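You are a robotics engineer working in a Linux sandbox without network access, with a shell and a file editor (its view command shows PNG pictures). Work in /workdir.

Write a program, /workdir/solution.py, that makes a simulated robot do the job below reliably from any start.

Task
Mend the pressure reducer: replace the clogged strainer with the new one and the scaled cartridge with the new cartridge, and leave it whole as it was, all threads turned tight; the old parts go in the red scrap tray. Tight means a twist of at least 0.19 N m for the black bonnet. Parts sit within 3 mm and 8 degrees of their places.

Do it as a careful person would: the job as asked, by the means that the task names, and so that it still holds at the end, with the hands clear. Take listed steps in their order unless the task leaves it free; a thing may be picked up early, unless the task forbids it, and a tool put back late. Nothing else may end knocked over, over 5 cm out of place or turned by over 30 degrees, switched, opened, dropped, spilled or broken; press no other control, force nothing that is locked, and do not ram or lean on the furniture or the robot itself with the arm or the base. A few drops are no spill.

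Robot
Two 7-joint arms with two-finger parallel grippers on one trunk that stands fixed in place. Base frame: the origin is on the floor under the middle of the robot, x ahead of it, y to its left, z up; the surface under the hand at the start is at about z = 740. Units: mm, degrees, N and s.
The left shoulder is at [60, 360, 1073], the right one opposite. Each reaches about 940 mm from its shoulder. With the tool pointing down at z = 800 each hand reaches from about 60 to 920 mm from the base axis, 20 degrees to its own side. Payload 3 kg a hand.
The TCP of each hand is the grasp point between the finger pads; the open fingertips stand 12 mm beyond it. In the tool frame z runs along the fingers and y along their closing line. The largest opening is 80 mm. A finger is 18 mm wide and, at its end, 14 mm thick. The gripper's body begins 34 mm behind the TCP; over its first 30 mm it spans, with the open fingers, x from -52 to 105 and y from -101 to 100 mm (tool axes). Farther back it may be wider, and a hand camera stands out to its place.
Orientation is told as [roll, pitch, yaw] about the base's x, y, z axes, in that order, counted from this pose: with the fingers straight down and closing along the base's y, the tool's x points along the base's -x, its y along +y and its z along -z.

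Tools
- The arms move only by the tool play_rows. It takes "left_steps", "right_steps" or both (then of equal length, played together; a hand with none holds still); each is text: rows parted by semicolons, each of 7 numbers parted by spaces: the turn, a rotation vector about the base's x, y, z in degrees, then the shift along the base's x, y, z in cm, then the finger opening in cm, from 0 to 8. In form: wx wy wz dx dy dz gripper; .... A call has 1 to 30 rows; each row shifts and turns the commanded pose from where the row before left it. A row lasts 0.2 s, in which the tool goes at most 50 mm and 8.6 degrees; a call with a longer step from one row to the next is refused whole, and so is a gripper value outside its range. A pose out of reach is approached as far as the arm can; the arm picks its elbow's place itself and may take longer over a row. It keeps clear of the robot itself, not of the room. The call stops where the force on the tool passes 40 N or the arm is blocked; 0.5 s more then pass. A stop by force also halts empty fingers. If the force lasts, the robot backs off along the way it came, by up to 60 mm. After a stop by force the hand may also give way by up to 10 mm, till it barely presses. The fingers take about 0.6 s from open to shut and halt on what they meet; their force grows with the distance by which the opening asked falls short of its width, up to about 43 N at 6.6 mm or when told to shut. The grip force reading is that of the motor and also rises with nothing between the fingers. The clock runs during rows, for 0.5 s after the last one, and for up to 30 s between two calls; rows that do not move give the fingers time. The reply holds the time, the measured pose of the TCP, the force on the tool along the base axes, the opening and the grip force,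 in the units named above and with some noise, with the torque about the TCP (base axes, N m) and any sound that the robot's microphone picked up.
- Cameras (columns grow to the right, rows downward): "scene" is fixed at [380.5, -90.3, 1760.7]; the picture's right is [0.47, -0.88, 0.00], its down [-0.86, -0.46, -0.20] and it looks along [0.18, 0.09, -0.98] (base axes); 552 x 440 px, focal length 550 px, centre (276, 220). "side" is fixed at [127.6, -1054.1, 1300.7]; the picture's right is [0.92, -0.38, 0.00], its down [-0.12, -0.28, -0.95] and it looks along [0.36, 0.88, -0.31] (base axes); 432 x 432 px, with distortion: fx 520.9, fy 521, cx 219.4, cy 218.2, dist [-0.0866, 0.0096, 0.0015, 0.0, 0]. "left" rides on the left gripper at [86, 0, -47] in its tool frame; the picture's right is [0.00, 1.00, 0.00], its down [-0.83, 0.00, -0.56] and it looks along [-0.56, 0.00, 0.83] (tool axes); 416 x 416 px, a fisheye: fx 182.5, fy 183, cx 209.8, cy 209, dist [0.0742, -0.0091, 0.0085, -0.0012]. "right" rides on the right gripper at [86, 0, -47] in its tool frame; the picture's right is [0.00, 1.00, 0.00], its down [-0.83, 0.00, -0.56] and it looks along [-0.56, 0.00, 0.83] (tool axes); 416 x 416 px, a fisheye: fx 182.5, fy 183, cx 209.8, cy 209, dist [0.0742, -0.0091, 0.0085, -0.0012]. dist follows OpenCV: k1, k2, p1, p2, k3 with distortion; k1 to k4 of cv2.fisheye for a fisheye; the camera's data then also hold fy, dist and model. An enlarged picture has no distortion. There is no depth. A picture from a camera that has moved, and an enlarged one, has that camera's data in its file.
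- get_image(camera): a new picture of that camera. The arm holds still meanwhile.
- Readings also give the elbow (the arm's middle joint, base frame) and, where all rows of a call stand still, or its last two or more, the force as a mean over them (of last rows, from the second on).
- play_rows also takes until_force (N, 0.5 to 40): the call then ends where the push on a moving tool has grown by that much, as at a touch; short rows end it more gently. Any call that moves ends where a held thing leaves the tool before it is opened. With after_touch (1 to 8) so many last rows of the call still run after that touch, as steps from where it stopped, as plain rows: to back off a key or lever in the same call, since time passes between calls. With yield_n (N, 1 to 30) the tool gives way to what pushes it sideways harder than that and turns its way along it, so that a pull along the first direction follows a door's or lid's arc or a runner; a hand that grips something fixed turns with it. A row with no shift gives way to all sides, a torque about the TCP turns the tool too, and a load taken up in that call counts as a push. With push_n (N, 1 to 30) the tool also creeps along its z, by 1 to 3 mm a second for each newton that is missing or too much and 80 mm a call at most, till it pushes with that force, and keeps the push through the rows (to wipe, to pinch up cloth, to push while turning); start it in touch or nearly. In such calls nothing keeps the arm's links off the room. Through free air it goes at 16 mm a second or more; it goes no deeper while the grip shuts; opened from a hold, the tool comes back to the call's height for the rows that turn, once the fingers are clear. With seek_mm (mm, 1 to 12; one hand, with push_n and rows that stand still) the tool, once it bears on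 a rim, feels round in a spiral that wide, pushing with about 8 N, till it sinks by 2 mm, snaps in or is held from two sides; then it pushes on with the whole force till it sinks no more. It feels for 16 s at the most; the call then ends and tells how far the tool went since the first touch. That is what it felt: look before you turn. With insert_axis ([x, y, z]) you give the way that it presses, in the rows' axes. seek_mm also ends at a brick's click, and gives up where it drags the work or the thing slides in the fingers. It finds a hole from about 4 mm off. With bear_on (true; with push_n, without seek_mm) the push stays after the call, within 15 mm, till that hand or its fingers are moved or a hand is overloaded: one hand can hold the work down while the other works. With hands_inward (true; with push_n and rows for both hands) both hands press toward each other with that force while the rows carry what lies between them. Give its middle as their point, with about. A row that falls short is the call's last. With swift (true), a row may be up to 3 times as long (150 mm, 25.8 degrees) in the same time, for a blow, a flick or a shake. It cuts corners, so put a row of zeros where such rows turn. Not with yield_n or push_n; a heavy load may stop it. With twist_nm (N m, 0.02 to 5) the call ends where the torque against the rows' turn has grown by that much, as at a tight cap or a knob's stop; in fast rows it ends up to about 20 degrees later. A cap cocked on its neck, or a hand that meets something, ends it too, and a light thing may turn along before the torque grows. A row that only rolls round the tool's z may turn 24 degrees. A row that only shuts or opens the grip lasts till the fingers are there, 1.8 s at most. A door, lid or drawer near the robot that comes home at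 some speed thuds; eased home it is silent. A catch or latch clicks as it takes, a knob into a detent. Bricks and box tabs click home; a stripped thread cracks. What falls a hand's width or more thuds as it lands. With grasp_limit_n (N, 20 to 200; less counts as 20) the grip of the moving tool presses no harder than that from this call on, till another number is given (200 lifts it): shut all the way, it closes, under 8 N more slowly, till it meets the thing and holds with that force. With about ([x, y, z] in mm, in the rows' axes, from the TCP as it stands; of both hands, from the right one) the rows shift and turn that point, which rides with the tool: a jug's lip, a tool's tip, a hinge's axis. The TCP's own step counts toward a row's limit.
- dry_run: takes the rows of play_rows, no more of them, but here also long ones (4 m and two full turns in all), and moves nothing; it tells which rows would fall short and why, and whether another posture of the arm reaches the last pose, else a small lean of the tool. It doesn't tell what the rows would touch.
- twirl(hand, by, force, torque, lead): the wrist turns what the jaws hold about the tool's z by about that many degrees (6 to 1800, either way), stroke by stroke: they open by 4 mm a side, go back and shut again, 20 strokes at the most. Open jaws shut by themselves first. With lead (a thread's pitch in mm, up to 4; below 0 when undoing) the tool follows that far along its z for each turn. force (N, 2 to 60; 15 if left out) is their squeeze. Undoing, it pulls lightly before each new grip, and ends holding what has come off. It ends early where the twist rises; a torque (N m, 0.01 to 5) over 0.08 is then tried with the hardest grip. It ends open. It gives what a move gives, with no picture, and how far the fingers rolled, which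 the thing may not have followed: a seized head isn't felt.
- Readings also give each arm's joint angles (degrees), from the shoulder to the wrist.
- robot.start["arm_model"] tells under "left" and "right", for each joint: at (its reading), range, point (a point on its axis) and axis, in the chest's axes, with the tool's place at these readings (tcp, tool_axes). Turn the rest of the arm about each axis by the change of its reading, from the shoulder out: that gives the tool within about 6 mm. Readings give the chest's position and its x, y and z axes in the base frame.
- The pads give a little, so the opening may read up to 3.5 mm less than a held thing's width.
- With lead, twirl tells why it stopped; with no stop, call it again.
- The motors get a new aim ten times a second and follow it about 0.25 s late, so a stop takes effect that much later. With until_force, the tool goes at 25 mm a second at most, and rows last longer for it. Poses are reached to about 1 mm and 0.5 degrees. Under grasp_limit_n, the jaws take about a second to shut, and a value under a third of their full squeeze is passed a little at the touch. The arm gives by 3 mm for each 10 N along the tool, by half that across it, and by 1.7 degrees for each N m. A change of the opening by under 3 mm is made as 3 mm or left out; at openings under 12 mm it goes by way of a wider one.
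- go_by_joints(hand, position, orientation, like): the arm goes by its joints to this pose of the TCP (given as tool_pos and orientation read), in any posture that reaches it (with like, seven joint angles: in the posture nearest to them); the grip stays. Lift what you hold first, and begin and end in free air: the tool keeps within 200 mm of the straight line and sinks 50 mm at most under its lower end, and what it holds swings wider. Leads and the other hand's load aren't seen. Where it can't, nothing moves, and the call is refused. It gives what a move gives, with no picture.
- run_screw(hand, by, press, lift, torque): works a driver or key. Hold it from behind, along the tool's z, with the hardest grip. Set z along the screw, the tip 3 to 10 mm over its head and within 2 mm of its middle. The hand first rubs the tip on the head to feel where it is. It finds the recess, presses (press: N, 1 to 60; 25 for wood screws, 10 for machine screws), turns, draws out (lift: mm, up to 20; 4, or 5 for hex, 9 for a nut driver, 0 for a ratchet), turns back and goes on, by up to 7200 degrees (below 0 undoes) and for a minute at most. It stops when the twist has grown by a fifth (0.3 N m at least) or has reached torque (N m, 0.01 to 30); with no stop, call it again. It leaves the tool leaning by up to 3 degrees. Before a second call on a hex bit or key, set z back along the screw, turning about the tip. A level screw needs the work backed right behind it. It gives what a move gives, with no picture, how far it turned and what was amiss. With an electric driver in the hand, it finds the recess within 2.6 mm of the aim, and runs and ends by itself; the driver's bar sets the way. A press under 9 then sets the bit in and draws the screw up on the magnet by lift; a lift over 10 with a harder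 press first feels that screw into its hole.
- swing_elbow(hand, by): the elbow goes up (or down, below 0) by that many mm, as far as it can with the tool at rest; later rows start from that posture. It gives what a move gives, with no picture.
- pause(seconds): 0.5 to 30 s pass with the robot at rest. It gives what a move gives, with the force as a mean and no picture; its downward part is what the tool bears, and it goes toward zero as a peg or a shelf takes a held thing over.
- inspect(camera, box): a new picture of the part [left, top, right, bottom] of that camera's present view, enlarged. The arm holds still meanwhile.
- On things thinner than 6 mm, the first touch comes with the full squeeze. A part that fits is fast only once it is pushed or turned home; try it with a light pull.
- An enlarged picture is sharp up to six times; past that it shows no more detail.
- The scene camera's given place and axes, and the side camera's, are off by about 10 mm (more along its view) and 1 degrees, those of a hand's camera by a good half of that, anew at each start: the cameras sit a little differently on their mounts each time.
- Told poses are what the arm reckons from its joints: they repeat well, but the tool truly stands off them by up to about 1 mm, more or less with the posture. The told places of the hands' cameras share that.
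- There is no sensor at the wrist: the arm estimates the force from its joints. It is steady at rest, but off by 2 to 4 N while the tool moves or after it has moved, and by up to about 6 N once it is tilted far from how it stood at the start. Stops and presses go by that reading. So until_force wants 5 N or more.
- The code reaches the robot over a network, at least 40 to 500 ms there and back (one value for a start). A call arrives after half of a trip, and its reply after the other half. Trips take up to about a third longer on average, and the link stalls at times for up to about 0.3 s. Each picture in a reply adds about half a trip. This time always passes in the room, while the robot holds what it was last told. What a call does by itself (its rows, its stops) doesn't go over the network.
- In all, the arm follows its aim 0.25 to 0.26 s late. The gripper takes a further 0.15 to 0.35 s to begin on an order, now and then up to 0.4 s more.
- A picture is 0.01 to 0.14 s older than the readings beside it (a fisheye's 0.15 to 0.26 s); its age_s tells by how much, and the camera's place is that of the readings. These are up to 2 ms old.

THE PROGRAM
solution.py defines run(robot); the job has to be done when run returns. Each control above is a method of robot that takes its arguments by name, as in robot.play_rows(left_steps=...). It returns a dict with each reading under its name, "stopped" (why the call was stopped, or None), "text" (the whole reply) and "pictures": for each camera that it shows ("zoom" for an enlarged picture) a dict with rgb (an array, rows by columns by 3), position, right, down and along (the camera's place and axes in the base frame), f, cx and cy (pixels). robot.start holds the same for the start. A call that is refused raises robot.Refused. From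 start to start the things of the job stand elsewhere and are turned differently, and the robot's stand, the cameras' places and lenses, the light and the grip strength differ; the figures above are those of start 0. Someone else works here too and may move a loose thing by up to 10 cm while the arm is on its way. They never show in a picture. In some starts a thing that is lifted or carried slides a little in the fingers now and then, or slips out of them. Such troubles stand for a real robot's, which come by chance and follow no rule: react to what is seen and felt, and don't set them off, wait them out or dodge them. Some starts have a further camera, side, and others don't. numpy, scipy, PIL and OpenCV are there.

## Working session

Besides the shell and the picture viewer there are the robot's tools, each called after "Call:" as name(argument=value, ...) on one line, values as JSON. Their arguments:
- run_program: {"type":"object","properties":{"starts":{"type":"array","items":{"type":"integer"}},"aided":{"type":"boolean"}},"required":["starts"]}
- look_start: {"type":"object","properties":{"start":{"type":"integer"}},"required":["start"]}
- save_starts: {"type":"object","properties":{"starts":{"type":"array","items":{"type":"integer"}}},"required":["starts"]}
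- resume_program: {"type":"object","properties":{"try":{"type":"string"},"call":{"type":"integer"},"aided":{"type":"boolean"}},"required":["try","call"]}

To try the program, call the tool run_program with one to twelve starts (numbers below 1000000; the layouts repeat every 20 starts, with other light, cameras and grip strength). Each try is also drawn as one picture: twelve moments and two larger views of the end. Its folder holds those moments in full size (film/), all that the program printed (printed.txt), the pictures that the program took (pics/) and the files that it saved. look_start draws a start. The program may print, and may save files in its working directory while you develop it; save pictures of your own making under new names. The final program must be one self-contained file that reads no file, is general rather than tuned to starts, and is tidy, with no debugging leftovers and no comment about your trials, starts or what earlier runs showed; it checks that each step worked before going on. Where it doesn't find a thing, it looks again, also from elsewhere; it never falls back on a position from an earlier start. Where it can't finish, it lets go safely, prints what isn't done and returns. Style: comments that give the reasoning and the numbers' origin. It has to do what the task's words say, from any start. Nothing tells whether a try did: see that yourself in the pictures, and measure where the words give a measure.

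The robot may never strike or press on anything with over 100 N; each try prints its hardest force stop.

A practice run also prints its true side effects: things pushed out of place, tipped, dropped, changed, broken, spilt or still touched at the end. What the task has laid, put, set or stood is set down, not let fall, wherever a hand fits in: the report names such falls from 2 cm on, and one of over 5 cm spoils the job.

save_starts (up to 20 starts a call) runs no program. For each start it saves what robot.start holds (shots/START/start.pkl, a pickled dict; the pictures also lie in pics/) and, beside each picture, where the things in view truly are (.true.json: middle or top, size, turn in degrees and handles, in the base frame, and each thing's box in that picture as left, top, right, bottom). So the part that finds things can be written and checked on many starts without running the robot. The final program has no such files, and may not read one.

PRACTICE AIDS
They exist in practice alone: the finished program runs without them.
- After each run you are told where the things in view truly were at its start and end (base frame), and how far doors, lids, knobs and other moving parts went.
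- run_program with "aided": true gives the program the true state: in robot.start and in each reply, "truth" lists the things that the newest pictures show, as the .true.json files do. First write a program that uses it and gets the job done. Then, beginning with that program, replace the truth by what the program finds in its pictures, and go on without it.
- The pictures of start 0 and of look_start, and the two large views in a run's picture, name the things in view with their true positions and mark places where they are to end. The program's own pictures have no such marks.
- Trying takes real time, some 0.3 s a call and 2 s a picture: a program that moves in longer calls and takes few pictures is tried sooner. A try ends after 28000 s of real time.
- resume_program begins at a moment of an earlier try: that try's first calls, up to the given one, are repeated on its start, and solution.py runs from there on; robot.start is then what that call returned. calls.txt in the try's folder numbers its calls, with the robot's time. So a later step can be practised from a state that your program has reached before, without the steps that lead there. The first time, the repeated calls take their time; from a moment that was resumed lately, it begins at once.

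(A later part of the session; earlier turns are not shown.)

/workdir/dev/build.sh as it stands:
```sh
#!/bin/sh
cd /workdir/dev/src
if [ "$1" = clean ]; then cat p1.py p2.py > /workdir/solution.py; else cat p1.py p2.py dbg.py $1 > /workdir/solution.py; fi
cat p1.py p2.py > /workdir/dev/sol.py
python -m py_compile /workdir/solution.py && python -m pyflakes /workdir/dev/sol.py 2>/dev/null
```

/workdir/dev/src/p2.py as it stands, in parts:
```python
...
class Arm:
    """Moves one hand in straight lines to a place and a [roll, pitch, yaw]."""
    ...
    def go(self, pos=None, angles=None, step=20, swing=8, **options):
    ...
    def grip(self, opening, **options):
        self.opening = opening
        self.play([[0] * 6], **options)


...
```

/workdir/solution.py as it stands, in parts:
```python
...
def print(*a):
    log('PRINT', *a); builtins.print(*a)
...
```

Call:
run_program(starts=[2363,2361,5000,5005,5006,5009,5012,5014], aided=true)

```text
start 2363: the program ran to its end; ended at 1046 s after 663 calls; force stops 0; side effects: none; picture: runs/060_start2363/film.png
truly, at the start (base frame, mm): new strainer middle [568.0, -181.0, 759.0], turned 88.0 degrees; new cartridge middle [695.0, -132.0, 769.0], turned 8.0 degrees; black bonnet middle [535.0, -35.0, 857.0], turned -90.0 degrees; scrap top [487.0, 174.0, 744.0], turned -54.0 degrees; red scrap tray middle [487.0, 174.0, 754.0], turned -54.0 degrees; long cut tube middle [592.0, 260.0, 754.0], turned 0.0 degrees; long cut tube middle [640.0, 260.0, 754.0], turned 0.0 degrees; bright copper tee middle [447.0, 286.0, 749.0], turned 175.0 degrees; red-handled ball valve middle [504.0, 349.0, 765.0], turned -84.0 degrees; long cut tube middle [688.0, 260.0, 754.0], turned 0.0 degrees
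truly, at the end (base frame, mm): new strainer middle [535.0, -35.0, 803.0], turned 87.0 degrees; new cartridge middle [535.0, -35.0, 818.0], turned 8.0 degrees; black bonnet middle [535.0, -35.0, 857.0], turned 94.0 degrees; clogged strainer middle [467.0, 160.0, 763.0], turned 80.0 degrees; scaled cartridge middle [503.0, 189.0, 773.0], turned -90.0 degrees; scrap top [487.0, 174.0, 744.0], turned -54.0 degrees; red scrap tray middle [487.0, 174.0, 754.0], turned -54.0 degrees; bright copper tee middle [447.0, 286.0, 749.0], turned 175.0 degrees; long cut tube middle [592.0, 260.0, 754.0], turned 0.0 degrees; red-handled ball valve middle [504.0, 349.0, 765.0], turned -84.0 degrees; long cut tube middle [640.0, 260.0, 754.0], turned 0.0 degrees; bright end cap middle [452.0, 395.0, 747.0], turned 90.0 degrees; long cut tube middle [688.0, 260.0, 754.0], turned 0.0 degrees; blue-handled ball valve middle [484.0, 562.0, 765.0], turned -98.0 degrees; bright end cap middle [444.0, 450.0, 747.0], turned 90.0 degrees; bright end cap middle [450.0, 505.0, 747.0], turned 90.0 degrees
Trouble: the held thing left the tool
Trouble: the held thing left the tool
Trouble: the held thing left the tool
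Trouble: the held thing left the tool
The bonnet sinks no more and bears a twist of 0.37 N m.
Done.

start 2361: the program ran to its end; ended at 1482 s after 721 calls; force stops 0; side effects: none; picture: runs/060_start2361/film.png
truly, at the start (base frame, mm): new strainer middle [481.0, -183.0, 759.0], turned 10.0 degrees; new cartridge middle [585.0, -136.0, 769.0], turned -48.0 degrees; black bonnet middle [485.0, -35.0, 857.0], turned -90.0 degrees; scrap top [421.0, 159.0, 744.0], turned -109.0 degrees; long cut tube middle [590.0, 260.0, 754.0], turned 0.0 degrees; long cut tube middle [638.0, 260.0, 754.0], turned 0.0 degrees; long cut tube middle [542.0, 260.0, 754.0], turned 0.0 degrees; red-handled ball valve middle [454.0, 349.0, 765.0], turned -84.0 degrees; red scrap tray middle [421.0, 159.0, 754.0], turned -109.0 degrees; pressure reducer leaflet middle [821.0, -10.0, 873.0], turned -83.0 degrees; bright copper tee middle [397.0, 286.0, 749.0], turned 175.0 degrees; blue soldering case middle [695.0, -520.0, 759.0], turned -90.0 degrees
truly, at the end (base frame, mm): new strainer middle [485.0, -35.0, 803.0], turned 10.0 degrees; new cartridge middle [485.0, -34.0, 818.0], turned -50.0 degrees; black bonnet middle [485.0, -35.0, 857.0], turned 94.0 degrees; clogged strainer middle [443.0, 151.0, 763.0], turned -105.0 degrees; scaled cartridge middle [398.0, 168.0, 773.0], turned -92.0 degrees; scrap top [420.0, 160.0, 744.0], turned -108.0 degrees; red scrap tray middle [420.0, 160.0, 754.0], turned -108.0 degrees; long cut tube middle [542.0, 260.0, 754.0], turned 0.0 degrees; bright copper tee middle [397.0, 286.0, 749.0], turned 175.0 degrees; red-handled ball valve middle [454.0, 349.0, 765.0], turned -84.0 degrees; long cut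 tube middle [590.0, 260.0, 754.0], turned 0.0 degrees; long cut tube middle [638.0, 260.0, 754.0], turned 0.0 degrees; bright end cap middle [402.0, 395.0, 747.0], turned 90.0 degrees; blue-handled ball valve middle [434.0, 562.0, 765.0], turned -98.0 degrees; bright end cap middle [400.0, 505.0, 747.0], turned 90.0 degrees; bright end cap middle [394.0, 450.0, 747.0], turned 90.0 degrees
Trouble: the held thing left the tool
Trouble: the held thing left the tool
Trouble: the held thing left the tool
Trouble: the held thing left the tool
The bonnet sinks no more and bears a twist of 0.52 N m.
Done.

start 5000: the program ran to its end; ended at 1150 s after 731 calls; force stops 0; side effects: none; picture: runs/060_start5000/film.png
truly, at the start (base frame, mm): new strainer middle [639.0, -149.0, 759.0], turned -178.0 degrees; new cartridge middle [613.0, 1.0, 769.0], turned 73.0 degrees; black bonnet middle [535.0, -35.0, 857.0], turned -90.0 degrees; scrap top [481.0, 180.0, 744.0], turned -75.0 degrees; long cut tube middle [592.0, 260.0, 754.0], turned 0.0 degrees; red-handled ball valve middle [504.0, 349.0, 765.0], turned -84.0 degrees; red scrap tray middle [481.0, 180.0, 754.0], turned -75.0 degrees; long cut tube middle [640.0, 260.0, 754.0], turned 0.0 degrees; bright copper tee middle [447.0, 286.0, 749.0], turned 175.0 degrees; long cut tube middle [688.0, 260.0, 754.0], turned 0.0 degrees; bright end cap middle [452.0, 395.0, 747.0], turned 90.0 degrees; bright copper elbow middle [517.0, 456.0, 749.0], turned 155.0 degrees; bright end cap middle [444.0, 450.0, 747.0], turned 90.0 degrees
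truly, at the end (base frame, mm): new strainer middle [535.0, -35.0, 803.0], turned -178.0 degrees; new cartridge middle [535.0, -35.0, 818.0], turned -80.0 degrees; black bonnet middle [535.0, -35.0, 857.0], turned 93.0 degrees; clogged strainer middle [505.0, 186.0, 763.0], turned -88.0 degrees; scaled cartridge middle [458.0, 175.0, 773.0], turned -89.0 degrees; scrap top [481.0, 180.0, 744.0], turned -75.0 degrees; red scrap tray middle [481.0, 180.0, 754.0], turned -75.0 degrees; long cut tube middle [592.0, 260.0, 754.0], turned 0.0 degrees; bright copper tee middle [447.0, 286.0, 749.0], turned 175.0 degrees; red-handled ball valve middle [504.0, 349.0, 765.0], turned -84.0 degrees; long cut tube middle [640.0, 260.0, 754.0], turned 0.0 degrees; long cut tube middle [688.0, 260.0, 754.0], turned 0.0 degrees; bright end cap middle [452.0, 395.0, 747.0], turned 90.0 degrees; bright copper elbow middle [517.0, 456.0, 749.0], turned 155.0 degrees; bright end cap middle [444.0, 450.0, 747.0], turned 90.0 degrees; blue-handled ball valve middle [484.0, 562.0, 765.0], turned -98.0 degrees
Trouble: the held thing left the tool
Trouble: the held thing left the tool
Trouble: the held thing left the tool
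Trouble: the held thing left the tool
Trouble: the slip ring may have been moved
The bonnet sinks no more and bears a twist of 0.49 N m.
Done.

start 5005: the program ran to its end; ended at 1156 s after 659 calls; force stops 0; side effects: pv strainer old was dropped, not set down; picture: runs/060_start5005/film.png
truly, at the start (base frame, mm): new strainer middle [583.0, -110.0, 759.0], turned 55.0 degrees; new cartridge middle [654.0, -18.0, 769.0], turned 164.0 degrees; black bonnet middle [485.0, -35.0, 857.0], turned -90.0 degrees; scrap top [554.0, 119.0, 744.0], turned -108.0 degrees; long cut tube middle [542.0, 260.0, 754.0], turned 0.0 degrees; long cut tube middle [590.0, 260.0, 754.0], turned 0.0 degrees; red-handled ball valve middle [454.0, 349.0, 765.0], turned -84.0 degrees
truly, at the end (base frame, mm): new strainer middle [486.0, -35.0, 803.0], turned 56.0 degrees; new cartridge middle [486.0, -35.0, 818.0], turned -19.0 degrees; black bonnet middle [485.0, -35.0, 857.0], turned 33.0 degrees; clogged strainer middle [543.0, 139.0, 761.0], turned -49.0 degrees; scaled cartridge middle [578.0, 112.0, 773.0], turned -90.0 degrees; scrap top [554.0, 120.0, 744.0], turned -108.0 degrees; red scrap tray middle [554.0, 120.0, 754.0], turned -108.0 degrees; long cut tube middle [542.0, 260.0, 754.0], turned 0.0 degrees; long cut tube middle [590.0, 260.0, 754.0], turned 0.0 degrees; long cut tube middle [638.0, 260.0, 754.0], turned 0.0 degrees; bright copper tee middle [397.0, 286.0, 749.0], turned 175.0 degrees; red-handled ball valve middle [454.0, 349.0, 765.0], turned -84.0 degrees; blue-handled ball valve middle [434.0, 562.0, 765.0], turned -98.0 degrees; bright end cap middle [400.0, 505.0, 747.0], turned 90.0 degrees; bright end cap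 middle [394.0, 450.0, 747.0], turned 90.0 degrees; bright copper elbow middle [468.0, 456.0, 749.0], turned 155.0 degrees
Trouble: the held thing left the tool
Trouble: the held thing left the tool
Trouble: the held thing left the tool
Trouble: the held thing left the tool
Trouble: the new cartridge had to be pushed into the open
The bonnet sinks no more and bears a twist of 0.64 N m.
Done.

start 5006: the program ran to its end; ended at 867 s after 569 calls; force stops 0; side effects: none; picture: runs/060_start5006/film.png
truly, at the start (base frame, mm): new strainer middle [457.0, -44.0, 759.0], turned 60.0 degrees; new cartridge middle [646.0, -157.0, 769.0], turned -4.0 degrees; black bonnet middle [585.0, 15.0, 857.0], turned -90.0 degrees; scrap top [534.0, 195.0, 744.0], turned -101.0 degrees; red-handled ball valve middle [554.0, 399.0, 765.0], turned -84.0 degrees; bright copper tee middle [497.0, 336.0, 749.0], turned 175.0 degrees; pressure reducer leaflet middle [863.0, -13.0, 873.0], turned -89.0 degrees; long cut tube middle [642.0, 310.0, 754.0], turned 0.0 degrees; red scrap tray middle [534.0, 195.0, 754.0], turned -101.0 degrees
truly, at the end (base frame, mm): new strainer middle [585.0, 15.0, 803.0], turned 60.0 degrees; new cartridge middle [586.0, 15.0, 818.0], turned -5.0 degrees; black bonnet middle [585.0, 15.0, 857.0], turned 63.0 degrees; clogged strainer middle [559.0, 189.0, 763.0], turned -157.0 degrees; scaled cartridge middle [513.0, 201.0, 773.0], turned -89.0 degrees; scrap top [534.0, 195.0, 744.0], turned -101.0 degrees; red scrap tray middle [534.0, 195.0, 754.0], turned -101.0 degrees; long cut tube middle [642.0, 310.0, 754.0], turned 0.0 degrees; bright copper tee middle [497.0, 336.0, 749.0], turned 175.0 degrees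; long cut tube middle [690.0, 310.0, 754.0], turned 0.0 degrees; red-handled ball valve middle [554.0, 399.0, 765.0], turned -84.0 degrees; long cut tube middle [738.0, 310.0, 754.0], turned 0.0 degrees; bright end cap middle [502.0, 445.0, 747.0], turned 90.0 degrees; bright end cap middle [494.0, 500.0, 747.0], turned 90.0 degrees; bright end cap middle [500.0, 555.0, 747.0], turned 90.0 degrees; pressure reducer leaflet middle [863.0, -13.0, 873.0], turned -89.0 degrees
Trouble: the held thing left the tool
Trouble: the held thing left the tool
The bonnet sinks no more and bears a twist of 0.53 N m.
Done.

start 5009: the program ran to its end; ended at 1298 s after 732 calls; force stops 0; side effects: none; picture: runs/060_start5009/film.png
truly, at the start (base frame, mm): new strainer middle [586.0, 120.0, 759.0], turned -27.0 degrees; new cartridge middle [369.0, -102.0, 769.0], turned 83.0 degrees; black bonnet middle [485.0, 65.0, 857.0], turned -90.0 degrees; scrap top [482.0, 239.0, 744.0], turned -97.0 degrees; pressure reducer leaflet middle [759.0, 46.0, 873.0], turned -95.0 degrees; long cut tube middle [542.0, 360.0, 754.0], turned 0.0 degrees; long cut tube middle [590.0, 360.0, 754.0], turned 0.0 degrees; red scrap tray middle [482.0, 239.0, 754.0], turned -97.0 degrees; long cut tube middle [638.0, 360.0, 754.0], turned 0.0 degrees; red-handled ball valve middle [454.0, 449.0, 765.0], turned -84.0 degrees; bright copper tee middle [397.0, 386.0, 749.0], turned 175.0 degrees
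truly, at the end (base frame, mm): new strainer middle [486.0, 65.0, 803.0], turned -27.0 degrees; new cartridge middle [486.0, 66.0, 818.0], turned 83.0 degrees; black bonnet middle [485.0, 65.0, 857.0], turned 48.0 degrees; clogged strainer middle [505.0, 235.0, 763.0], turned -104.0 degrees; scaled cartridge middle [459.0, 242.0, 773.0], turned 137.0 degrees; scrap top [482.0, 239.0, 744.0], turned -97.0 degrees; red scrap tray middle [482.0, 239.0, 754.0], turned -97.0 degrees; long cut tube middle [542.0, 360.0, 754.0], turned 0.0 degrees; long cut tube middle [590.0, 360.0, 754.0], turned 0.0 degrees; long cut tube middle [638.0, 360.0, 754.0], turned 0.0 degrees; bright copper tee middle [397.0, 386.0, 749.0], turned 175.0 degrees; red-handled ball valve middle [454.0, 449.0, 765.0], turned -84.0 degrees; pressure reducer leaflet middle [759.0, 46.0, 873.0], turned -95.0 degrees; bright end cap middle [402.0, 495.0, 747.0], turned 90.0 degrees; bright end cap middle [394.0, 550.0, 747.0], turned 90.0 degrees; bright copper elbow middle [467.0, 556.0, 749.0], turned 155.0 degrees
Trouble: the held thing left the tool
Trouble: it is not where it was
Trouble: the held thing left the tool
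Trouble: the held thing left the tool
Trouble: the held thing left the tool
The bonnet sinks no more and bears a twist of 0.42 N m.
Done.

start 5012: the program ran to its end; ended at 1679 s after 957 calls; force stops 0; side effects: none; picture: runs/060_start5012/film.png
truly, at the start (base frame, mm): new strainer middle [717.0, -67.0, 759.0], turned 91.0 degrees; new cartridge middle [469.0, -162.0, 769.0], turned -175.0 degrees; black bonnet middle [535.0, -85.0, 857.0], turned -90.0 degrees; scrap top [507.0, 86.0, 744.0], turned -77.0 degrees; long cut tube middle [592.0, 210.0, 754.0], turned 0.0 degrees; red scrap tray middle [507.0, 86.0, 754.0], turned -77.0 degrees; long cut tube middle [640.0, 210.0, 754.0], turned 0.0 degrees; red-handled ball valve middle [504.0, 299.0, 765.0], turned -84.0 degrees; long cut tube middle [688.0, 210.0, 754.0], turned 0.0 degrees; bright copper tee middle [447.0, 236.0, 749.0], turned 175.0 degrees
truly, at the end (base frame, mm): new strainer middle [536.0, -85.0, 803.0], turned -165.0 degrees; new cartridge middle [536.0, -86.0, 818.0], turned -175.0 degrees; black bonnet middle [535.0, -85.0, 857.0], turned 96.0 degrees; clogged strainer middle [483.0, 81.0, 763.0], turned -90.0 degrees; scaled cartridge middle [535.0, 92.0, 773.0], turned -40.0 degrees; scrap top [507.0, 86.0, 744.0], turned -77.0 degrees; red scrap tray middle [507.0, 86.0, 754.0], turned -77.0 degrees; bright copper tee middle [447.0, 236.0, 749.0], turned 175.0 degrees; long cut tube middle [592.0, 210.0, 754.0], turned 0.0 degrees; long cut tube middle [640.0, 210.0, 754.0], turned 0.0 degrees; red-handled ball valve middle [504.0, 299.0, 765.0], turned -84.0 degrees; long cut tube middle [688.0, 210.0, 754.0], turned 0.0 degrees;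 bright end cap middle [452.0, 345.0, 747.0], turned 90.0 degrees; blue-handled ball valve middle [484.0, 512.0, 765.0], turned -98.0 degrees; bright end cap middle [450.0, 455.0, 747.0], turned 90.0 degrees; bright end cap middle [444.0, 400.0, 747.0], turned 90.0 degrees
Trouble: the held thing left the tool
Trouble: the held thing left the tool
Trouble: the new cartridge may have been moved
Trouble: the held thing left the tool
Trouble: the new strainer may have been moved
Trouble: the held thing left the tool
Trouble: the old cartridge had to be pushed into the open
Trouble: the new strainer may have been moved
Trouble: the new strainer had to be pushed into the open
The bonnet sinks no more and bears a twist of 0.47 N m.
Done.

start 5014: the program ran to its end; ended at 636 s after 256 calls; force stops 0; side effects: pv bonnet on the floor; picture: runs/060_start5014/film.png
truly, at the start (base frame, mm): new strainer middle [595.0, -87.0, 759.0], turned -55.0 degrees; new cartridge middle [465.0, -176.0, 769.0], turned -95.0 degrees; black bonnet middle [485.0, -35.0, 857.0], turned -90.0 degrees; scrap top [438.0, 158.0, 744.0], turned -116.0 degrees; long cut tube middle [542.0, 260.0, 754.0], turned 0.0 degrees; red scrap tray middle [438.0, 158.0, 754.0], turned -116.0 degrees; long cut tube middle [590.0, 260.0, 754.0], turned 0.0 degrees; red-handled ball valve middle [454.0, 349.0, 765.0], turned -84.0 degrees; long cut tube middle [638.0, 260.0, 754.0], turned 0.0 degrees; bright copper tee middle [397.0, 286.0, 749.0], turned 175.0 degrees; pressure reducer leaflet middle [795.0, -53.0, 873.0], turned -93.0 degrees; bright end cap middle [402.0, 395.0, 747.0], turned 90.0 degrees
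truly, at the end (base frame, mm): new strainer middle [595.0, -87.0, 759.0], turned -55.0 degrees; new cartridge middle [465.0, -176.0, 769.0], turned -95.0 degrees; yellow slip ring middle [486.0, -33.0, 833.0], turned -99.0 degrees; red valve spring middle [486.0, -33.0, 852.0], turned -106.0 degrees; brass spring plate middle [468.0, 89.0, 752.0], turned -152.0 degrees; black bonnet middle [359.0, -59.0, 22.0], turned -162.0 degrees; clogged strainer middle [485.0, -34.0, 803.0], turned -93.0 degrees; scaled cartridge middle [486.0, -34.0, 818.0], turned -99.0 degrees; scrap top [440.0, 161.0, 744.0], turned -112.0 degrees; blue soldering case middle [695.0, -520.0, 759.0], turned -90.0 degrees; blue-handled ball valve middle [434.0, 562.0, 765.0], turned -98.0 degrees; bright end cap middle [400.0, 505.0, 747.0], turned 90.0 degrees; bright end cap middle [394.0, 450.0, 747.0], turned 90.0 degrees; bright copper elbow middle [467.0, 456.0, 749.0], turned 155.0 degrees; bright end cap middle [402.0, 395.0, 747.0], turned 90.0 degrees; red-handled ball valve middle [454.0, 349.0, 765.0], turned -84.0 degrees
Trouble: the held thing left the tool
Stopped: the bonnet is nowhere to be seen. Not done: take off the bonnet, take off the spring plate, take off the spring, take off the slip ring, scrap the old cartridge, scrap the old strainer, fit the new strainer, fit the new cartridge, fit the slip ring, fit the spring, fit the spring plate, fit the bonnet, tighten the bonnet
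```

```bash
cd /workdir; grep -n -B9 -A12 "SLIP! old strainer" runs/060_start5005/log.txt | cut -c1-200 | head -70; echo; grep -n -B6 -A6 "SLIP!" runs/060_start5014/log.txt | cut -c1-220; grep SURVEY runs/060_start5014/log.txt
```

```text
126- 457.5   release old cartridge r [577.4 112.  801. ] [  0.2   0.  -24.9] 14.2
127- 462.2     fit #81 old cartridge sc 0.59 foot [577.3 111.9 743. ] tilt 0.5 shift [ 0.4  0.  -0. ] err [-0.5 -0.1 -0.5] 0
128- 462.2 PICK OLD STRAINER r [577.2 111.7 846.6] [ -0.1   0.  -25. ] 50.2
129- 462.2     chose [484.9 -35.2 827.2] [  0   0 -25] cost 0.37 clear 20
130- 466.6     fit #83 old strainer sc 0.63 foot [484.8 -35.5 783. ] tilt 0.4 shift [ 0.2 -0.3 -0.1] err [-0.  -0.5 -0.5] 0
131- 473.5   scrap old strainer r [485.2 -35.2 826.9] [ -0.1   0.1 -24.9] 36.5
132- 473.5     chose [530.6 127.3 787.5] [  0.   0. -25.] cost 0.25 clear 8
133- 473.5   route old strainer [ 0.4 -0.5 87.5] [ 45.8 162.3  93.9] yaw -25.0 -25.0 edge -156.0 cpu 0.07
134- 480.5      >> [527.3, 116.3, 874.9] [0.1, 0.0, -25.0] 53.6 [-0.5, 0.8, 0.1] ['heard: thud']
135: 481.9 SLIP! old strainer [527.3, 116.3, 874.9]
136- 481.9 PRINT Trouble: the held thing left the tool
137- 481.9 RECOVER OLD STRAINER r [527.3 116.3 874.9] [  0.1   0.  -25. ] 0.0
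138- 487.5 FIND OLD STRAINER r [528.  116.8 904.9] [  0.2  -0.1 -25. ] 20.0
139- 487.5     idn #85 old strainer sc 0.13 foot [482.7  -5.5 824.5] tilt 120.9 hd -89 shift [-1.8 12.8  7.4] err [ -60.  -161.3   53.5] 80
140- 487.5     idn #86 old strainer sc 0.03 foot [510.8  33.4 774.6] tilt 109.2 hd 180 shift [ 5.  -8.7  3.3] err [ -50.7 -105.6    7.2] 80
141- 487.5     idn #87 old strainer sc 0.39 foot [531.5 123.5 759.1] tilt 79.6 hd 58 shift [ 0.9 -1.2  1.8] err [-1.4  0.8  1.6] 80
142- 487.5     idn #88 old strainer sc 0.4 foot [531.5 123.5 758.9] tilt 79.4 hd 58 shift [-19.2  -5.2   1.7] err [-1.4  0.8  1.5] 80
143- 487.5     idn #89 old strainer sc 0.22 foot [526.8 130.7 781.1] tilt 119.1 hd 43 shift [18.5 -2.7  2. ] err [-3.7  3.3 10.6] 80
144- 487.5     idn #90 old strainer sc 0.33 foot [539.5 131.7 754.6] tilt 75.5 hd 60 shift [  4.2 -13.   -6.1] err [ 6.   9.  -1.5] 80
145- 487.5     idn #91 old strainer sc 0.22 foot [494.7 236.1 751.7] tilt 50.7 hd 7 shift [  1.  -11.   -1.6] err [-33.3  98.9   3. ] 80
146- 487.5   confirm r [528.  116.8 904.9] [  0.2  -0.1 -25. ] 20.0
147- 514.3     idn #92 old strainer sc 0.38 foot [531.7 123.  757.8] tilt 81.7 hd 57 shift [ 0.5 -0.6 -1.8] err [-0.9  0.2 -0.3] 80

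38- 137.0   unscrew bonnet r [485.1 -34.4 879.5] [ 0.4 -0.1  5.1] 35.6
39- 137.0     fit #35 bonnet sc 0.58 foot [486.  -34.4 807.1] tilt 0.2 shift [ 0.3  0.3 -0. ] err [0.8 0.6 1.1] 0
40- 205.6   park bonnet r [485.1 -35.1 897.3] [  0.1   0.1 184.7] 35.1
41- 205.6     chose [ 582.  -163.2  813.4] [  0.   0. 185.] cost 4.18 clear 20
42- 205.6   spot tilt 0 [  96. -128.    0.] [  0.   0. 185.] then [] cpu 0.44
43- 205.6   route bonnet [  0.2   0.1 157.1] [  80.  -112.    90.4] [  96.8 -128.5   90.4] yaw 185.0 185.0 edge -152.0 cpu 0.08
44: 212.4 SLIP! bonnet [491.6, -44.4, 978.0]
45- 212.4 PRINT Trouble: the held thing left the tool
46- 212.4 RECOVER BONNET r [491.6 -44.4 978. ] [  0.1   0.1 184.8] 0.0
47- 218.1 FIND BONNET r [ 491.7  -43.9 1008.1] [  0.1   0.1 184.8] 20.0
48- 218.1     idn #37 bonnet sc 0.03 foot [628.9 293.9 766.8] tilt 94.7 hd 178 shift [ 10.9 -25.  -29.3] err [  75.1  348.7 -131.3] 37
49- 218.1     idn #38 bonnet sc 0.32 foot [451.9 -13.7 751.2] tilt 12.1 hd -27 shift [-20.8  15.3   3.1] err [-41.6  34.4 -92.9] 37
50- 218.1     idn #39 bonnet sc 0.2 foot [493.9 -76.1 847.7] tilt 179.7 hd 87 shift [ -3.4 -17.2  -1.6] err [ -9.1 -22.9 -97.3] 37
 125.1 SURVEY [485.2 -34.7 741. ] mount [2.74, 1.79, 13.75, -0.13, 0.64, -0.12] [0.6, 9.02, -7.88, -0.3, 0.04, -0.06] pipes 91
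```

```bash
cd /workdir; for d in runs/0[2-5]*; do if [ -f $d/printed.txt ] && ! grep -q "lets held parts fall\|topples each\|SLIP!" $d/solution.py 2>/dev/null; then n=$(grep -c "left the tool\|slipped out" $d/printed.txt); if [ $n -gt 0 ]; then echo -n "$(basename $d):$n "; fi; fi; done; echo; ls runs | wc -l
```

```text
021_start17:1 021_start3:1 030_start110:3 030_start115:1 030_start116:1 030_start117:2 030_start118:1 031_start204:3 031_start213:1 034_start237:2 036_start1240:1 036_start1245:2 038_start1252:1 038_start1256:2 042_start2360:2 042_start2366:1 042_start2369:1 049_start3001:1 049_start3006:1 
273
```

```bash
cd /workdir/dev; ./build.sh clean; cmp sol.py ../solution.py && cp sol.py clean_061.py; awk 'length>120' sol.py; grep -n "open(\|pickle\|truth\|Spy" ../solution.py; wc -l ../solution.py; cd ..; python -c "import solution; print('ok')"
```

```text
1800 ../solution.py
ok
```

Call:
run_program(starts=[4020,4021,4022,4023,4024,4025,4026,4027,4028,4029])

```text
start 4020: the program ran to its end; ended at 858 s after 527 calls; force stops 0; side effects: none; picture: runs/061_start4020/film.png
truly, at the start (base frame, mm): new strainer middle [639.0, -149.0, 759.0], turned -178.0 degrees; new cartridge middle [613.0, 0.0, 769.0], turned 73.0 degrees; black bonnet middle [535.0, -35.0, 857.0], turned -90.0 degrees; scrap top [481.0, 180.0, 744.0], turned -75.0 degrees; long cut tube middle [592.0, 260.0, 754.0], turned 0.0 degrees; long cut tube middle [640.0, 260.0, 754.0], turned 0.0 degrees; long cut tube middle [688.0, 260.0, 754.0], turned 0.0 degrees; red-handled ball valve middle [504.0, 349.0, 765.0], turned -84.0 degrees
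truly, at the end (base frame, mm): new strainer middle [535.0, -35.0, 803.0], turned -178.0 degrees; new cartridge middle [535.0, -36.0, 818.0], turned 73.0 degrees; black bonnet middle [535.0, -35.0, 857.0], turned 91.0 degrees; clogged strainer middle [457.0, 173.0, 763.0], turned -91.0 degrees; scaled cartridge middle [504.0, 188.0, 773.0], turned -91.0 degrees; scrap top [481.0, 180.0, 744.0], turned -75.0 degrees; red scrap tray middle [481.0, 180.0, 754.0], turned -75.0 degrees; bright copper tee middle [447.0, 286.0, 749.0], turned 175.0 degrees; long cut tube middle [592.0, 260.0, 754.0], turned 0.0 degrees; red-handled ball valve middle [504.0, 349.0, 765.0], turned -84.0 degrees; long cut tube middle [640.0, 260.0, 754.0], turned 0.0 degrees; bright end cap middle [452.0, 395.0, 747.0], turned 90.0 degrees; long cut tube middle [688.0, 260.0, 754.0], turned 0.0 degrees; bright end cap middle [444.0, 450.0, 747.0], turned 90.0 degrees; blue-handled ball valve middle [484.0, 562.0, 765.0], turned -98.0 degrees; bright end cap middle [450.0, 505.0, 747.0], turned 90.0 degrees
The bonnet sinks no more and bears a twist of 0.54 N m.
Done.

start 4021: the program ran to its end; ended at 831 s after 544 calls; force stops 0; side effects: none; picture: runs/061_start4021/film.png
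truly, at the start (base frame, mm): new strainer middle [481.0, -183.0, 759.0], turned 10.0 degrees; new cartridge middle [585.0, -136.0, 769.0], turned -48.0 degrees; black bonnet middle [485.0, -35.0, 857.0], turned -90.0 degrees; scrap top [421.0, 160.0, 744.0], turned -109.0 degrees; long cut tube middle [542.0, 260.0, 754.0], turned 0.0 degrees; long cut tube middle [590.0, 260.0, 754.0], turned 0.0 degrees; long cut tube middle [638.0, 260.0, 754.0], turned 0.0 degrees; red scrap tray middle [421.0, 160.0, 754.0], turned -109.0 degrees; red-handled ball valve middle [454.0, 349.0, 765.0], turned -84.0 degrees
truly, at the end (base frame, mm): new strainer middle [485.0, -35.0, 803.0], turned 9.0 degrees; new cartridge middle [485.0, -34.0, 818.0], turned -3.0 degrees; black bonnet middle [485.0, -35.0, 857.0], turned 92.0 degrees; clogged strainer middle [446.0, 151.0, 763.0], turned -90.0 degrees; scaled cartridge middle [398.0, 169.0, 773.0], turned -90.0 degrees; scrap top [421.0, 160.0, 744.0], turned -109.0 degrees; red scrap tray middle [421.0, 160.0, 754.0], turned -109.0 degrees; long cut tube middle [542.0, 260.0, 754.0], turned 0.0 degrees; bright copper tee middle [397.0, 286.0, 749.0], turned 175.0 degrees; long cut tube middle [590.0, 260.0, 754.0], turned 0.0 degrees; red-handled ball valve middle [454.0, 349.0, 765.0], turned -84.0 degrees; long cut tube middle [638.0, 260.0, 754.0], turned 0.0 degrees; bright end cap middle [402.0, 395.0, 747.0], turned 90.0 degrees; blue-handled ball valve middle [434.0, 562.0, 765.0], turned -98.0 degrees; bright end cap middle [400.0, 505.0, 747.0], turned 90.0 degrees; bright end cap middle [394.0, 450.0, 747.0], turned 90.0 degrees
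Trouble: the spring may have been moved
The bonnet sinks no more and bears a twist of 0.70 N m.
Done.

start 4022: the program ran to its end; ended at 918 s after 536 calls; force stops 0; side effects: none; picture: runs/061_start4022/film.png
truly, at the start (base frame, mm): new strainer middle [450.0, -10.0, 759.0], turned 8.0 degrees; new cartridge middle [617.0, -148.0, 769.0], turned 52.0 degrees; black bonnet middle [535.0, -35.0, 857.0], turned -90.0 degrees; scrap top [464.0, 152.0, 744.0], turned -99.0 degrees; long cut tube middle [592.0, 260.0, 754.0], turned 0.0 degrees; red-handled ball valve middle [504.0, 349.0, 765.0], turned -84.0 degrees; red scrap tray middle [464.0, 152.0, 754.0], turned -99.0 degrees; long cut tube middle [640.0, 260.0, 754.0], turned 0.0 degrees; bright copper tee middle [447.0, 286.0, 749.0], turned 175.0 degrees; long cut tube middle [688.0, 260.0, 754.0], turned 0.0 degrees
truly, at the end (base frame, mm): new strainer middle [536.0, -35.0, 803.0], turned 8.0 degrees; new cartridge middle [536.0, -35.0, 818.0], turned 55.0 degrees; black bonnet middle [535.0, -35.0, 857.0], turned 94.0 degrees; clogged strainer middle [488.0, 147.0, 763.0], turned -135.0 degrees; scaled cartridge middle [443.0, 158.0, 773.0], turned -90.0 degrees; scrap top [464.0, 152.0, 744.0], turned -99.0 degrees; red scrap tray middle [464.0, 152.0, 754.0], turned -99.0 degrees; bright copper tee middle [447.0, 286.0, 749.0], turned 175.0 degrees; long cut tube middle [592.0, 260.0, 754.0], turned 0.0 degrees; red-handled ball valve middle [504.0, 349.0, 765.0], turned -84.0 degrees; long cut tube middle [640.0, 260.0, 754.0], turned 0.0 degrees; long cut tube middle [688.0, 260.0, 754.0], turned 0.0 degrees; bright end cap middle [452.0, 395.0, 747.0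], turned 90.0 degrees; blue-handled ball valve middle [484.0, 562.0, 765.0], turned -98.0 degrees; bright end cap middle [444.0, 450.0, 747.0], turned 90.0 degrees; bright end cap middle [450.0, 505.0, 747.0], turned 90.0 degrees
Trouble: stopped in row 24 (right hand): the held thing left the tool
The bonnet sinks no more and bears a twist of 0.60 N m.
Done.

start 4023: the program ran to its end; ended at 966 s after 607 calls; force stops 0; side effects: none; picture: runs/061_start4023/film.png
truly, at the start (base frame, mm): new strainer middle [568.0, -181.0, 759.0], turned 88.0 degrees; new cartridge middle [695.0, -132.0, 769.0], turned 8.0 degrees; black bonnet middle [535.0, -35.0, 857.0], turned -90.0 degrees; scrap top [487.0, 174.0, 744.0], turned -54.0 degrees; long cut tube middle [640.0, 260.0, 754.0], turned 0.0 degrees; long cut tube middle [592.0, 260.0, 754.0], turned 0.0 degrees; long cut tube middle [688.0, 260.0, 754.0], turned 0.0 degrees; red-handled ball valve middle [504.0, 349.0, 765.0], turned -84.0 degrees; blue soldering case middle [745.0, -520.0, 759.0], turned -90.0 degrees; red scrap tray middle [487.0, 174.0, 754.0], turned -54.0 degrees; pressure reducer leaflet middle [854.0, -30.0, 873.0], turned -92.0 degrees; bright copper tee middle [447.0, 286.0, 749.0], turned 175.0 degrees
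truly, at the end (base frame, mm): new strainer middle [534.0, -35.0, 803.0], turned 88.0 degrees; new cartridge middle [535.0, -35.0, 818.0], turned 8.0 degrees; yellow slip ring middle [535.0, -35.0, 833.0], turned 90.0 degrees; brass spring plate middle [535.0, -35.0, 876.0], turned 135.0 degrees; black bonnet middle [535.0, -35.0, 857.0], turned 94.0 degrees; clogged strainer middle [467.0, 161.0, 763.0], turned -30.0 degrees; scaled cartridge middle [506.0, 189.0, 773.0], turned -90.0 degrees; scrap top [487.0, 174.0, 744.0], turned -54.0 degrees; red scrap tray middle [487.0, 174.0, 754.0], turned -54.0 degrees; bright copper tee middle [447.0, 286.0, 749.0], turned 175.0 degrees; long cut tube middle [592.0, 260.0, 754.0], turned 0.0 degrees; red-handled ball valve middle [504.0, 349.0, 765.0], turned -84.0 degrees; long cut tube middle [640.0, 260.0, 754.0], turned 0.0 degrees; bright end cap middle [452.0, 395.0, 747.0], turned 90.0 degrees; long cut tube middle [688.0, 260.0, 754.0], turned 0.0 degrees; blue-handled ball valve middle [484.0, 562.0, 765.0], turned -98.0 degrees
Trouble: the slip ring may have been moved
The bonnet sinks no more and bears a twist of 0.37 N m.
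Done.

start 4024: the program ran to its end; ended at 971 s after 534 calls; force stops 0; side effects: none; picture: runs/061_start4024/film.png
truly, at the start (base frame, mm): new strainer middle [457.0, -12.0, 759.0], turned -73.0 degrees; new cartridge middle [439.0, -93.0, 769.0], turned 178.0 degrees; black bonnet middle [535.0, 15.0, 857.0], turned -90.0 degrees; scrap top [667.0, 31.0, 744.0], turned 124.0 degrees; blue soldering case middle [745.0, -470.0, 759.0], turned -90.0 degrees; red-handled ball valve middle [504.0, 399.0, 765.0], turned -84.0 degrees; long cut tube middle [592.0, 310.0, 754.0], turned 0.0 degrees; bright copper tee middle [447.0, 336.0, 749.0], turned 175.0 degrees; long cut tube middle [640.0, 310.0, 754.0], turned 0.0 degrees; long cut tube middle [688.0, 310.0, 754.0], turned 0.0 degrees; bright end cap middle [452.0, 445.0, 747.0], turned 90.0 degrees
truly, at the end (base frame, mm): new strainer middle [535.0, 16.0, 803.0], turned -72.0 degrees; new cartridge middle [536.0, 16.0, 818.0], turned -178.0 degrees; black bonnet middle [535.0, 15.0, 857.0], turned 92.0 degrees; clogged strainer middle [648.0, 17.0, 763.0], turned -120.0 degrees; scaled cartridge middle [688.0, 46.0, 773.0], turned -90.0 degrees; scrap top [668.0, 31.0, 744.0], turned 124.0 degrees; red scrap tray middle [668.0, 31.0, 754.0], turned 124.0 degrees; pressure reducer leaflet middle [866.0, 19.0, 873.0], turned -90.0 degrees; bright end cap middle [444.0, 500.0, 747.0], turned 90.0 degrees; bright end cap middle [452.0, 445.0, 747.0], turned 90.0 degrees; red-handled ball valve middle [504.0, 399.0, 765.0], turned -84.0 degrees; long cut tube middle [640.0, 310.0, 754.0], turned 0.0 degrees; bright end cap middle [450.0, 555.0, 747.0], turned 90.0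 degrees; long cut tube middle [688.0, 310.0, 754.0], turned 0.0 degrees; long cut tube middle [592.0, 310.0, 754.0], turned 0.0 degrees; blue-handled ball valve middle [484.0, 612.0, 765.0], turned -98.0 degrees
Trouble: stopped in row 12 (right hand): the held thing left the tool
The bonnet sinks no more and bears a twist of 0.47 N m.
Done.

start 4025: the program ran to its end; ended at 928 s after 513 calls; force stops 0; side effects: none; picture: runs/061_start4025/film.png
truly, at the start (base frame, mm): new strainer middle [583.0, -110.0, 759.0], turned 55.0 degrees; new cartridge middle [654.0, -18.0, 769.0], turned 164.0 degrees; black bonnet middle [485.0, -35.0, 857.0], turned -90.0 degrees; scrap top [554.0, 119.0, 744.0], turned -108.0 degrees; long cut tube middle [638.0, 260.0, 754.0], turned 0.0 degrees; long cut tube middle [590.0, 260.0, 754.0], turned 0.0 degrees; red scrap tray middle [554.0, 119.0, 754.0], turned -108.0 degrees; long cut tube middle [542.0, 260.0, 754.0], turned 0.0 degrees; pressure reducer leaflet middle [850.0, -23.0, 873.0], turned -101.0 degrees; red-handled ball valve middle [454.0, 349.0, 765.0], turned -84.0 degrees
truly, at the end (base frame, mm): new strainer middle [486.0, -35.0, 803.0], turned 54.0 degrees; new cartridge middle [486.0, -35.0, 818.0], turned 164.0 degrees; black bonnet middle [485.0, -35.0, 857.0], turned 31.0 degrees; clogged strainer middle [531.0, 126.0, 763.0], turned -105.0 degrees; scaled cartridge middle [577.0, 111.0, 773.0], turned -90.0 degrees; scrap top [554.0, 120.0, 744.0], turned -108.0 degrees; red scrap tray middle [554.0, 120.0, 754.0], turned -108.0 degrees; long cut tube middle [542.0, 260.0, 754.0], turned 0.0 degrees; long cut tube middle [590.0, 260.0, 754.0], turned 0.0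 degrees; long cut tube middle [638.0, 260.0, 754.0], turned 0.0 degrees; bright copper tee middle [397.0, 286.0, 749.0], turned 175.0 degrees; red-handled ball valve middle [454.0, 349.0, 765.0], turned -84.0 degrees; blue-handled ball valve middle [434.0, 562.0, 765.0], turned -98.0 degrees; bright end cap middle [400.0, 505.0, 747.0], turned 90.0 degrees; bright end cap middle [394.0, 450.0, 747.0], turned 90.0 degrees; pressure reducer leaflet middle [850.0, -23.0, 873.0], turned -101.0 degrees
The bonnet sinks no more and bears a twist of 0.53 N m.
Done.

start 4026: the program ran to its end; ended at 904 s after 518 calls; force stops 0; side effects: none; picture: runs/061_start4026/film.png
truly, at the start (base frame, mm): new strainer middle [457.0, -44.0, 759.0], turned 60.0 degrees; new cartridge middle [646.0, -157.0, 769.0], turned -4.0 degrees; black bonnet middle [585.0, 15.0, 857.0], turned -90.0 degrees; scrap top [534.0, 195.0, 744.0], turned -101.0 degrees; bright copper tee middle [497.0, 336.0, 749.0], turned 175.0 degrees; red-handled ball valve middle [554.0, 399.0, 765.0], turned -84.0 degrees; red scrap tray middle [534.0, 195.0, 754.0], turned -101.0 degrees; long cut tube middle [642.0, 310.0, 754.0], turned 0.0 degrees; long cut tube middle [690.0, 310.0, 754.0], turned 0.0 degrees; bright end cap middle [502.0, 445.0, 747.0], turned 90.0 degrees; long cut tube middle [738.0, 310.0, 754.0], turned 0.0 degrees; bright end cap middle [494.0, 500.0, 747.0], turned 90.0 degrees; bright copper elbow middle [567.0, 506.0, 749.0], turned 155.0 degrees
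truly, at the end (base frame, mm): new strainer middle [584.0, 15.0, 803.0], turned 61.0 degrees; new cartridge middle [585.0, 15.0, 818.0], turned -4.0 degrees; black bonnet middle [585.0, 15.0, 857.0], turned 63.0 degrees; clogged strainer middle [559.0, 190.0, 763.0], turned -89.0 degrees; scaled cartridge middle [514.0, 200.0, 773.0], turned -90.0 degrees; scrap top [534.0, 195.0, 744.0], turned -101.0 degrees; red scrap tray middle [534.0, 195.0, 754.0], turned -101.0 degrees; long cut tube middle [642.0, 310.0, 754.0], turned 0.0 degrees; bright copper tee middle [497.0, 336.0, 749.0], turned 175.0 degrees; long cut tube middle [690.0, 310.0, 754.0], turned 0.0 degrees; red-handled ball valve middle [554.0, 399.0, 765.0], turned -84.0 degrees; long cut tube middle [738.0, 310.0, 754.0], turned 0.0 degrees; bright end cap middle [502.0, 445.0, 747.0], turned 90.0 degrees; bright end cap middle [494.0, 500.0, 747.0], turned 90.0 degrees; pressure reducer leaflet middle [863.0, -13.0, 873.0], turned -89.0 degrees; bright end cap middle [500.0, 555.0, 747.0], turned 90.0 degrees
The bonnet sinks no more and bears a twist of 0.49 N m.
Done.

start 4027: the program ran to its end; ended at 979 s after 628 calls; force stops 0; side effects: none; picture: runs/061_start4027/film.png
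truly, at the start (base frame, mm): new strainer middle [438.0, -47.0, 759.0], turned -24.0 degrees; new cartridge middle [447.0, -186.0, 769.0], turned 124.0 degrees; black bonnet middle [535.0, -135.0, 857.0], turned -90.0 degrees; scrap top [691.0, -122.0, 744.0], turned -10.0 degrees; long cut tube middle [640.0, 160.0, 754.0], turned 0.0 degrees; long cut tube middle [592.0, 160.0, 754.0], turned 0.0 degrees; long cut tube middle [688.0, 160.0, 754.0], turned 0.0 degrees; red-handled ball valve middle [504.0, 249.0, 765.0], turned -84.0 degrees; red scrap tray middle [691.0, -122.0, 754.0], turned -10.0 degrees
truly, at the end (base frame, mm): new strainer middle [535.0, -135.0, 803.0], turned -24.0 degrees; new cartridge middle [536.0, -135.0, 818.0], turned 122.0 degrees; black bonnet middle [535.0, -135.0, 857.0], turned 93.0 degrees; clogged strainer middle [686.0, -147.0, 763.0], turned -75.0 degrees; scaled cartridge middle [695.0, -98.0, 773.0], turned -90.0 degrees; scrap top [691.0, -122.0, 744.0], turned -10.0 degrees; red scrap tray middle [691.0, -122.0, 754.0], turned -10.0 degrees; pressure reducer leaflet middle [911.0, -125.0, 873.0], turned -79.0 degrees; blue-handled ball valve middle [484.0, 462.0, 765.0], turned -98.0 degrees; medium cut tube middle [558.0, 522.0, 778.0], turned 90.0 degrees; bright copper tee middle [457.0, 534.0, 749.0], turned -172.0 degrees; bright end cap middle [450.0, 405.0, 747.0], turned 90.0 degrees; long cut tube middle [688.0, 160.0, 754.0], turned 0.0 degrees; long cut tube middle [640.0, 160.0, 754.0], turned 0.0 degrees; bright end cap middle [444.0, 350.0, 747.0], turned 90.0 degrees; long cut tube middle [592.0, 160.0, 754.0], turned 0.0 degrees
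Trouble: stopped in row 10 (right hand): the held thing left the tool
The bonnet sinks no more and bears a twist of 0.58 N m.
Done.

start 4028: the program ran to its end; ended at 921 s after 571 calls; force stops 0; side effects: none; picture: runs/061_start4028/film.png
truly, at the start (base frame, mm): new strainer middle [425.0, -87.0, 759.0], turned -178.0 degrees; new cartridge middle [549.0, -234.0, 769.0], turned 153.0 degrees; black bonnet middle [535.0, -85.0, 857.0], turned -90.0 degrees; scrap top [491.0, 93.0, 744.0], turned -86.0 degrees; long cut tube middle [640.0, 210.0, 754.0], turned 0.0 degrees; long cut tube middle [592.0, 210.0, 754.0], turned 0.0 degrees; long cut tube middle [688.0, 210.0, 754.0], turned 0.0 degrees; red-handled ball valve middle [504.0, 299.0, 765.0], turned -84.0 degrees; red scrap tray middle [491.0, 93.0, 754.0], turned -86.0 degrees; bright copper tee middle [447.0, 236.0, 749.0], turned 175.0 degrees; pressure reducer leaflet middle [809.0, -82.0, 873.0], turned -107.0 degrees
truly, at the end (base frame, mm): new strainer middle [535.0, -85.0, 803.0], turned -178.0 degrees; new cartridge middle [535.0, -84.0, 818.0], turned 154.0 degrees; black bonnet middle [535.0, -85.0, 857.0], turned -72.0 degrees; clogged strainer middle [515.0, 93.0, 763.0], turned -135.0 degrees; scaled cartridge middle [469.0, 91.0, 773.0], turned -90.0 degrees; scrap top [491.0, 93.0, 744.0], turned -86.0 degrees; red scrap tray middle [491.0, 93.0, 754.0], turned -86.0 degrees; long cut tube middle [592.0, 210.0, 754.0], turned 0.0 degrees; bright copper tee middle [447.0, 236.0, 749.0], turned 175.0 degrees; long cut tube middle [640.0, 210.0, 754.0], turned 0.0 degrees; red-handled ball valve middle [504.0, 299.0, 765.0], turned -84.0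 degrees; long cut tube middle [688.0, 210.0, 754.0], turned 0.0 degrees; bright end cap middle [452.0, 345.0, 747.0], turned 90.0 degrees; blue-handled ball valve middle [484.0, 512.0, 765.0], turned -98.0 degrees; pressure reducer leaflet middle [809.0, -82.0, 873.0], turned -107.0 degrees; bright end cap middle [450.0, 455.0, 747.0], turned 90.0 degrees
The bonnet sinks no more and bears a twist of 0.27 N m.
Done.

start 4029: the program ran to its end; ended at 836 s after 527 calls; force stops 0; side effects: none; picture: runs/061_start4029/film.png
truly, at the start (base frame, mm): new strainer middle [586.0, 120.0, 759.0], turned -27.0 degrees; new cartridge middle [369.0, -102.0, 769.0], turned 83.0 degrees; black bonnet middle [485.0, 65.0, 857.0], turned -90.0 degrees; scrap top [483.0, 239.0, 744.0], turned -97.0 degrees; red scrap tray middle [483.0, 239.0, 754.0], turned -97.0 degrees; long cut tube middle [542.0, 360.0, 754.0], turned 0.0 degrees; bright copper tee middle [397.0, 386.0, 749.0], turned 175.0 degrees; red-handled ball valve middle [454.0, 449.0, 765.0], turned -84.0 degrees; long cut tube middle [590.0, 360.0, 754.0], turned 0.0 degrees; pressure reducer leaflet middle [759.0, 45.0, 873.0], turned -95.0 degrees; long cut tube middle [638.0, 360.0, 754.0], turned 0.0 degrees; bright end cap middle [402.0, 495.0, 747.0], turned 90.0 degrees
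truly, at the end (base frame, mm): new strainer middle [485.0, 65.0, 803.0], turned -26.0 degrees; new cartridge middle [486.0, 65.0, 818.0], turned 83.0 degrees; black bonnet middle [485.0, 65.0, 857.0], turned -58.0 degrees; clogged strainer middle [508.0, 236.0, 763.0], turned -90.0 degrees; scaled cartridge middle [458.0, 242.0, 773.0], turned -120.0 degrees; scrap top [482.0, 239.0, 744.0], turned -97.0 degrees; red scrap tray middle [482.0, 239.0, 754.0], turned -97.0 degrees; long cut tube middle [542.0, 360.0, 754.0], turned 0.0 degrees; long cut tube middle [590.0, 360.0, 754.0], turned 0.0 degrees; long cut tube middle [638.0, 360.0, 754.0], turned 0.0 degrees; bright copper tee middle [397.0, 386.0, 749.0], turned 175.0 degrees; red-handled ball valve middle [454.0, 449.0, 765.0], turned -84.0 degrees; pressure reducer leaflet middle [759.0, 45.0, 873.0], turned -95.0 degrees; bright end cap middle [402.0, 495.0, 747.0], turned 90.0 degrees; bright end cap middle [394.0, 550.0, 747.0], turned 90.0 degrees; bright copper elbow middle [468.0, 556.0, 749.0], turned 155.0 degrees
The bonnet sinks no more and bears a twist of 0.47 N m.
Done.
```

```bash
cd /workdir/dev; cat > src/x10.py <<'E'


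def run(robot):
    arm = Arm(robot, 'right')

    def truth():
        r = robot.get_image(camera='right')
        return next(t for t in r['truth'] if 'bonnet' in t['name'])

    t = truth(); print({k: t[k] for k in t if k != 'box'})
    x, y = t['centre'][:2]
    arm.opening = 60
    arm.go([x, y, 1000], [0, 0, 90])
    arm.go([x, y, 879], [0, 0, 90], step=6, until_force=8)
    arm.go(angles=[0, 0, 96], swing=3)
    arm.go(angles=[0, 0, 90], swing=3)
    idle = arm.torque[2]
    arm.grip(0, grasp_limit_n=200)
    for yaw in range(88, 55, -2):
        arm.go(angles=[0, 0, yaw], swing=3)
        t = truth()
        print('hand', yaw, 'twist', round(arm.torque[2] - idle, 3), 'bonnet yaw', t['yaw'], t['centre'][2])
    arm.grip(60)
E
cat src/p1.py src/p2.py src/x10.py > ../solution.py; tail -2 ../runs/061_start4028/calls.txt ../runs/061_start4029/calls.txt 2>/dev/null || (tail -n 2 ../runs/061_start4028/calls.txt; tail -n 2 ../runs/061_start4029/calls.txt)
```

```text
570 916.3 s inspect
571 920.9 s play_rows
526 830.8 s inspect
527 835.5 s play_rows
```

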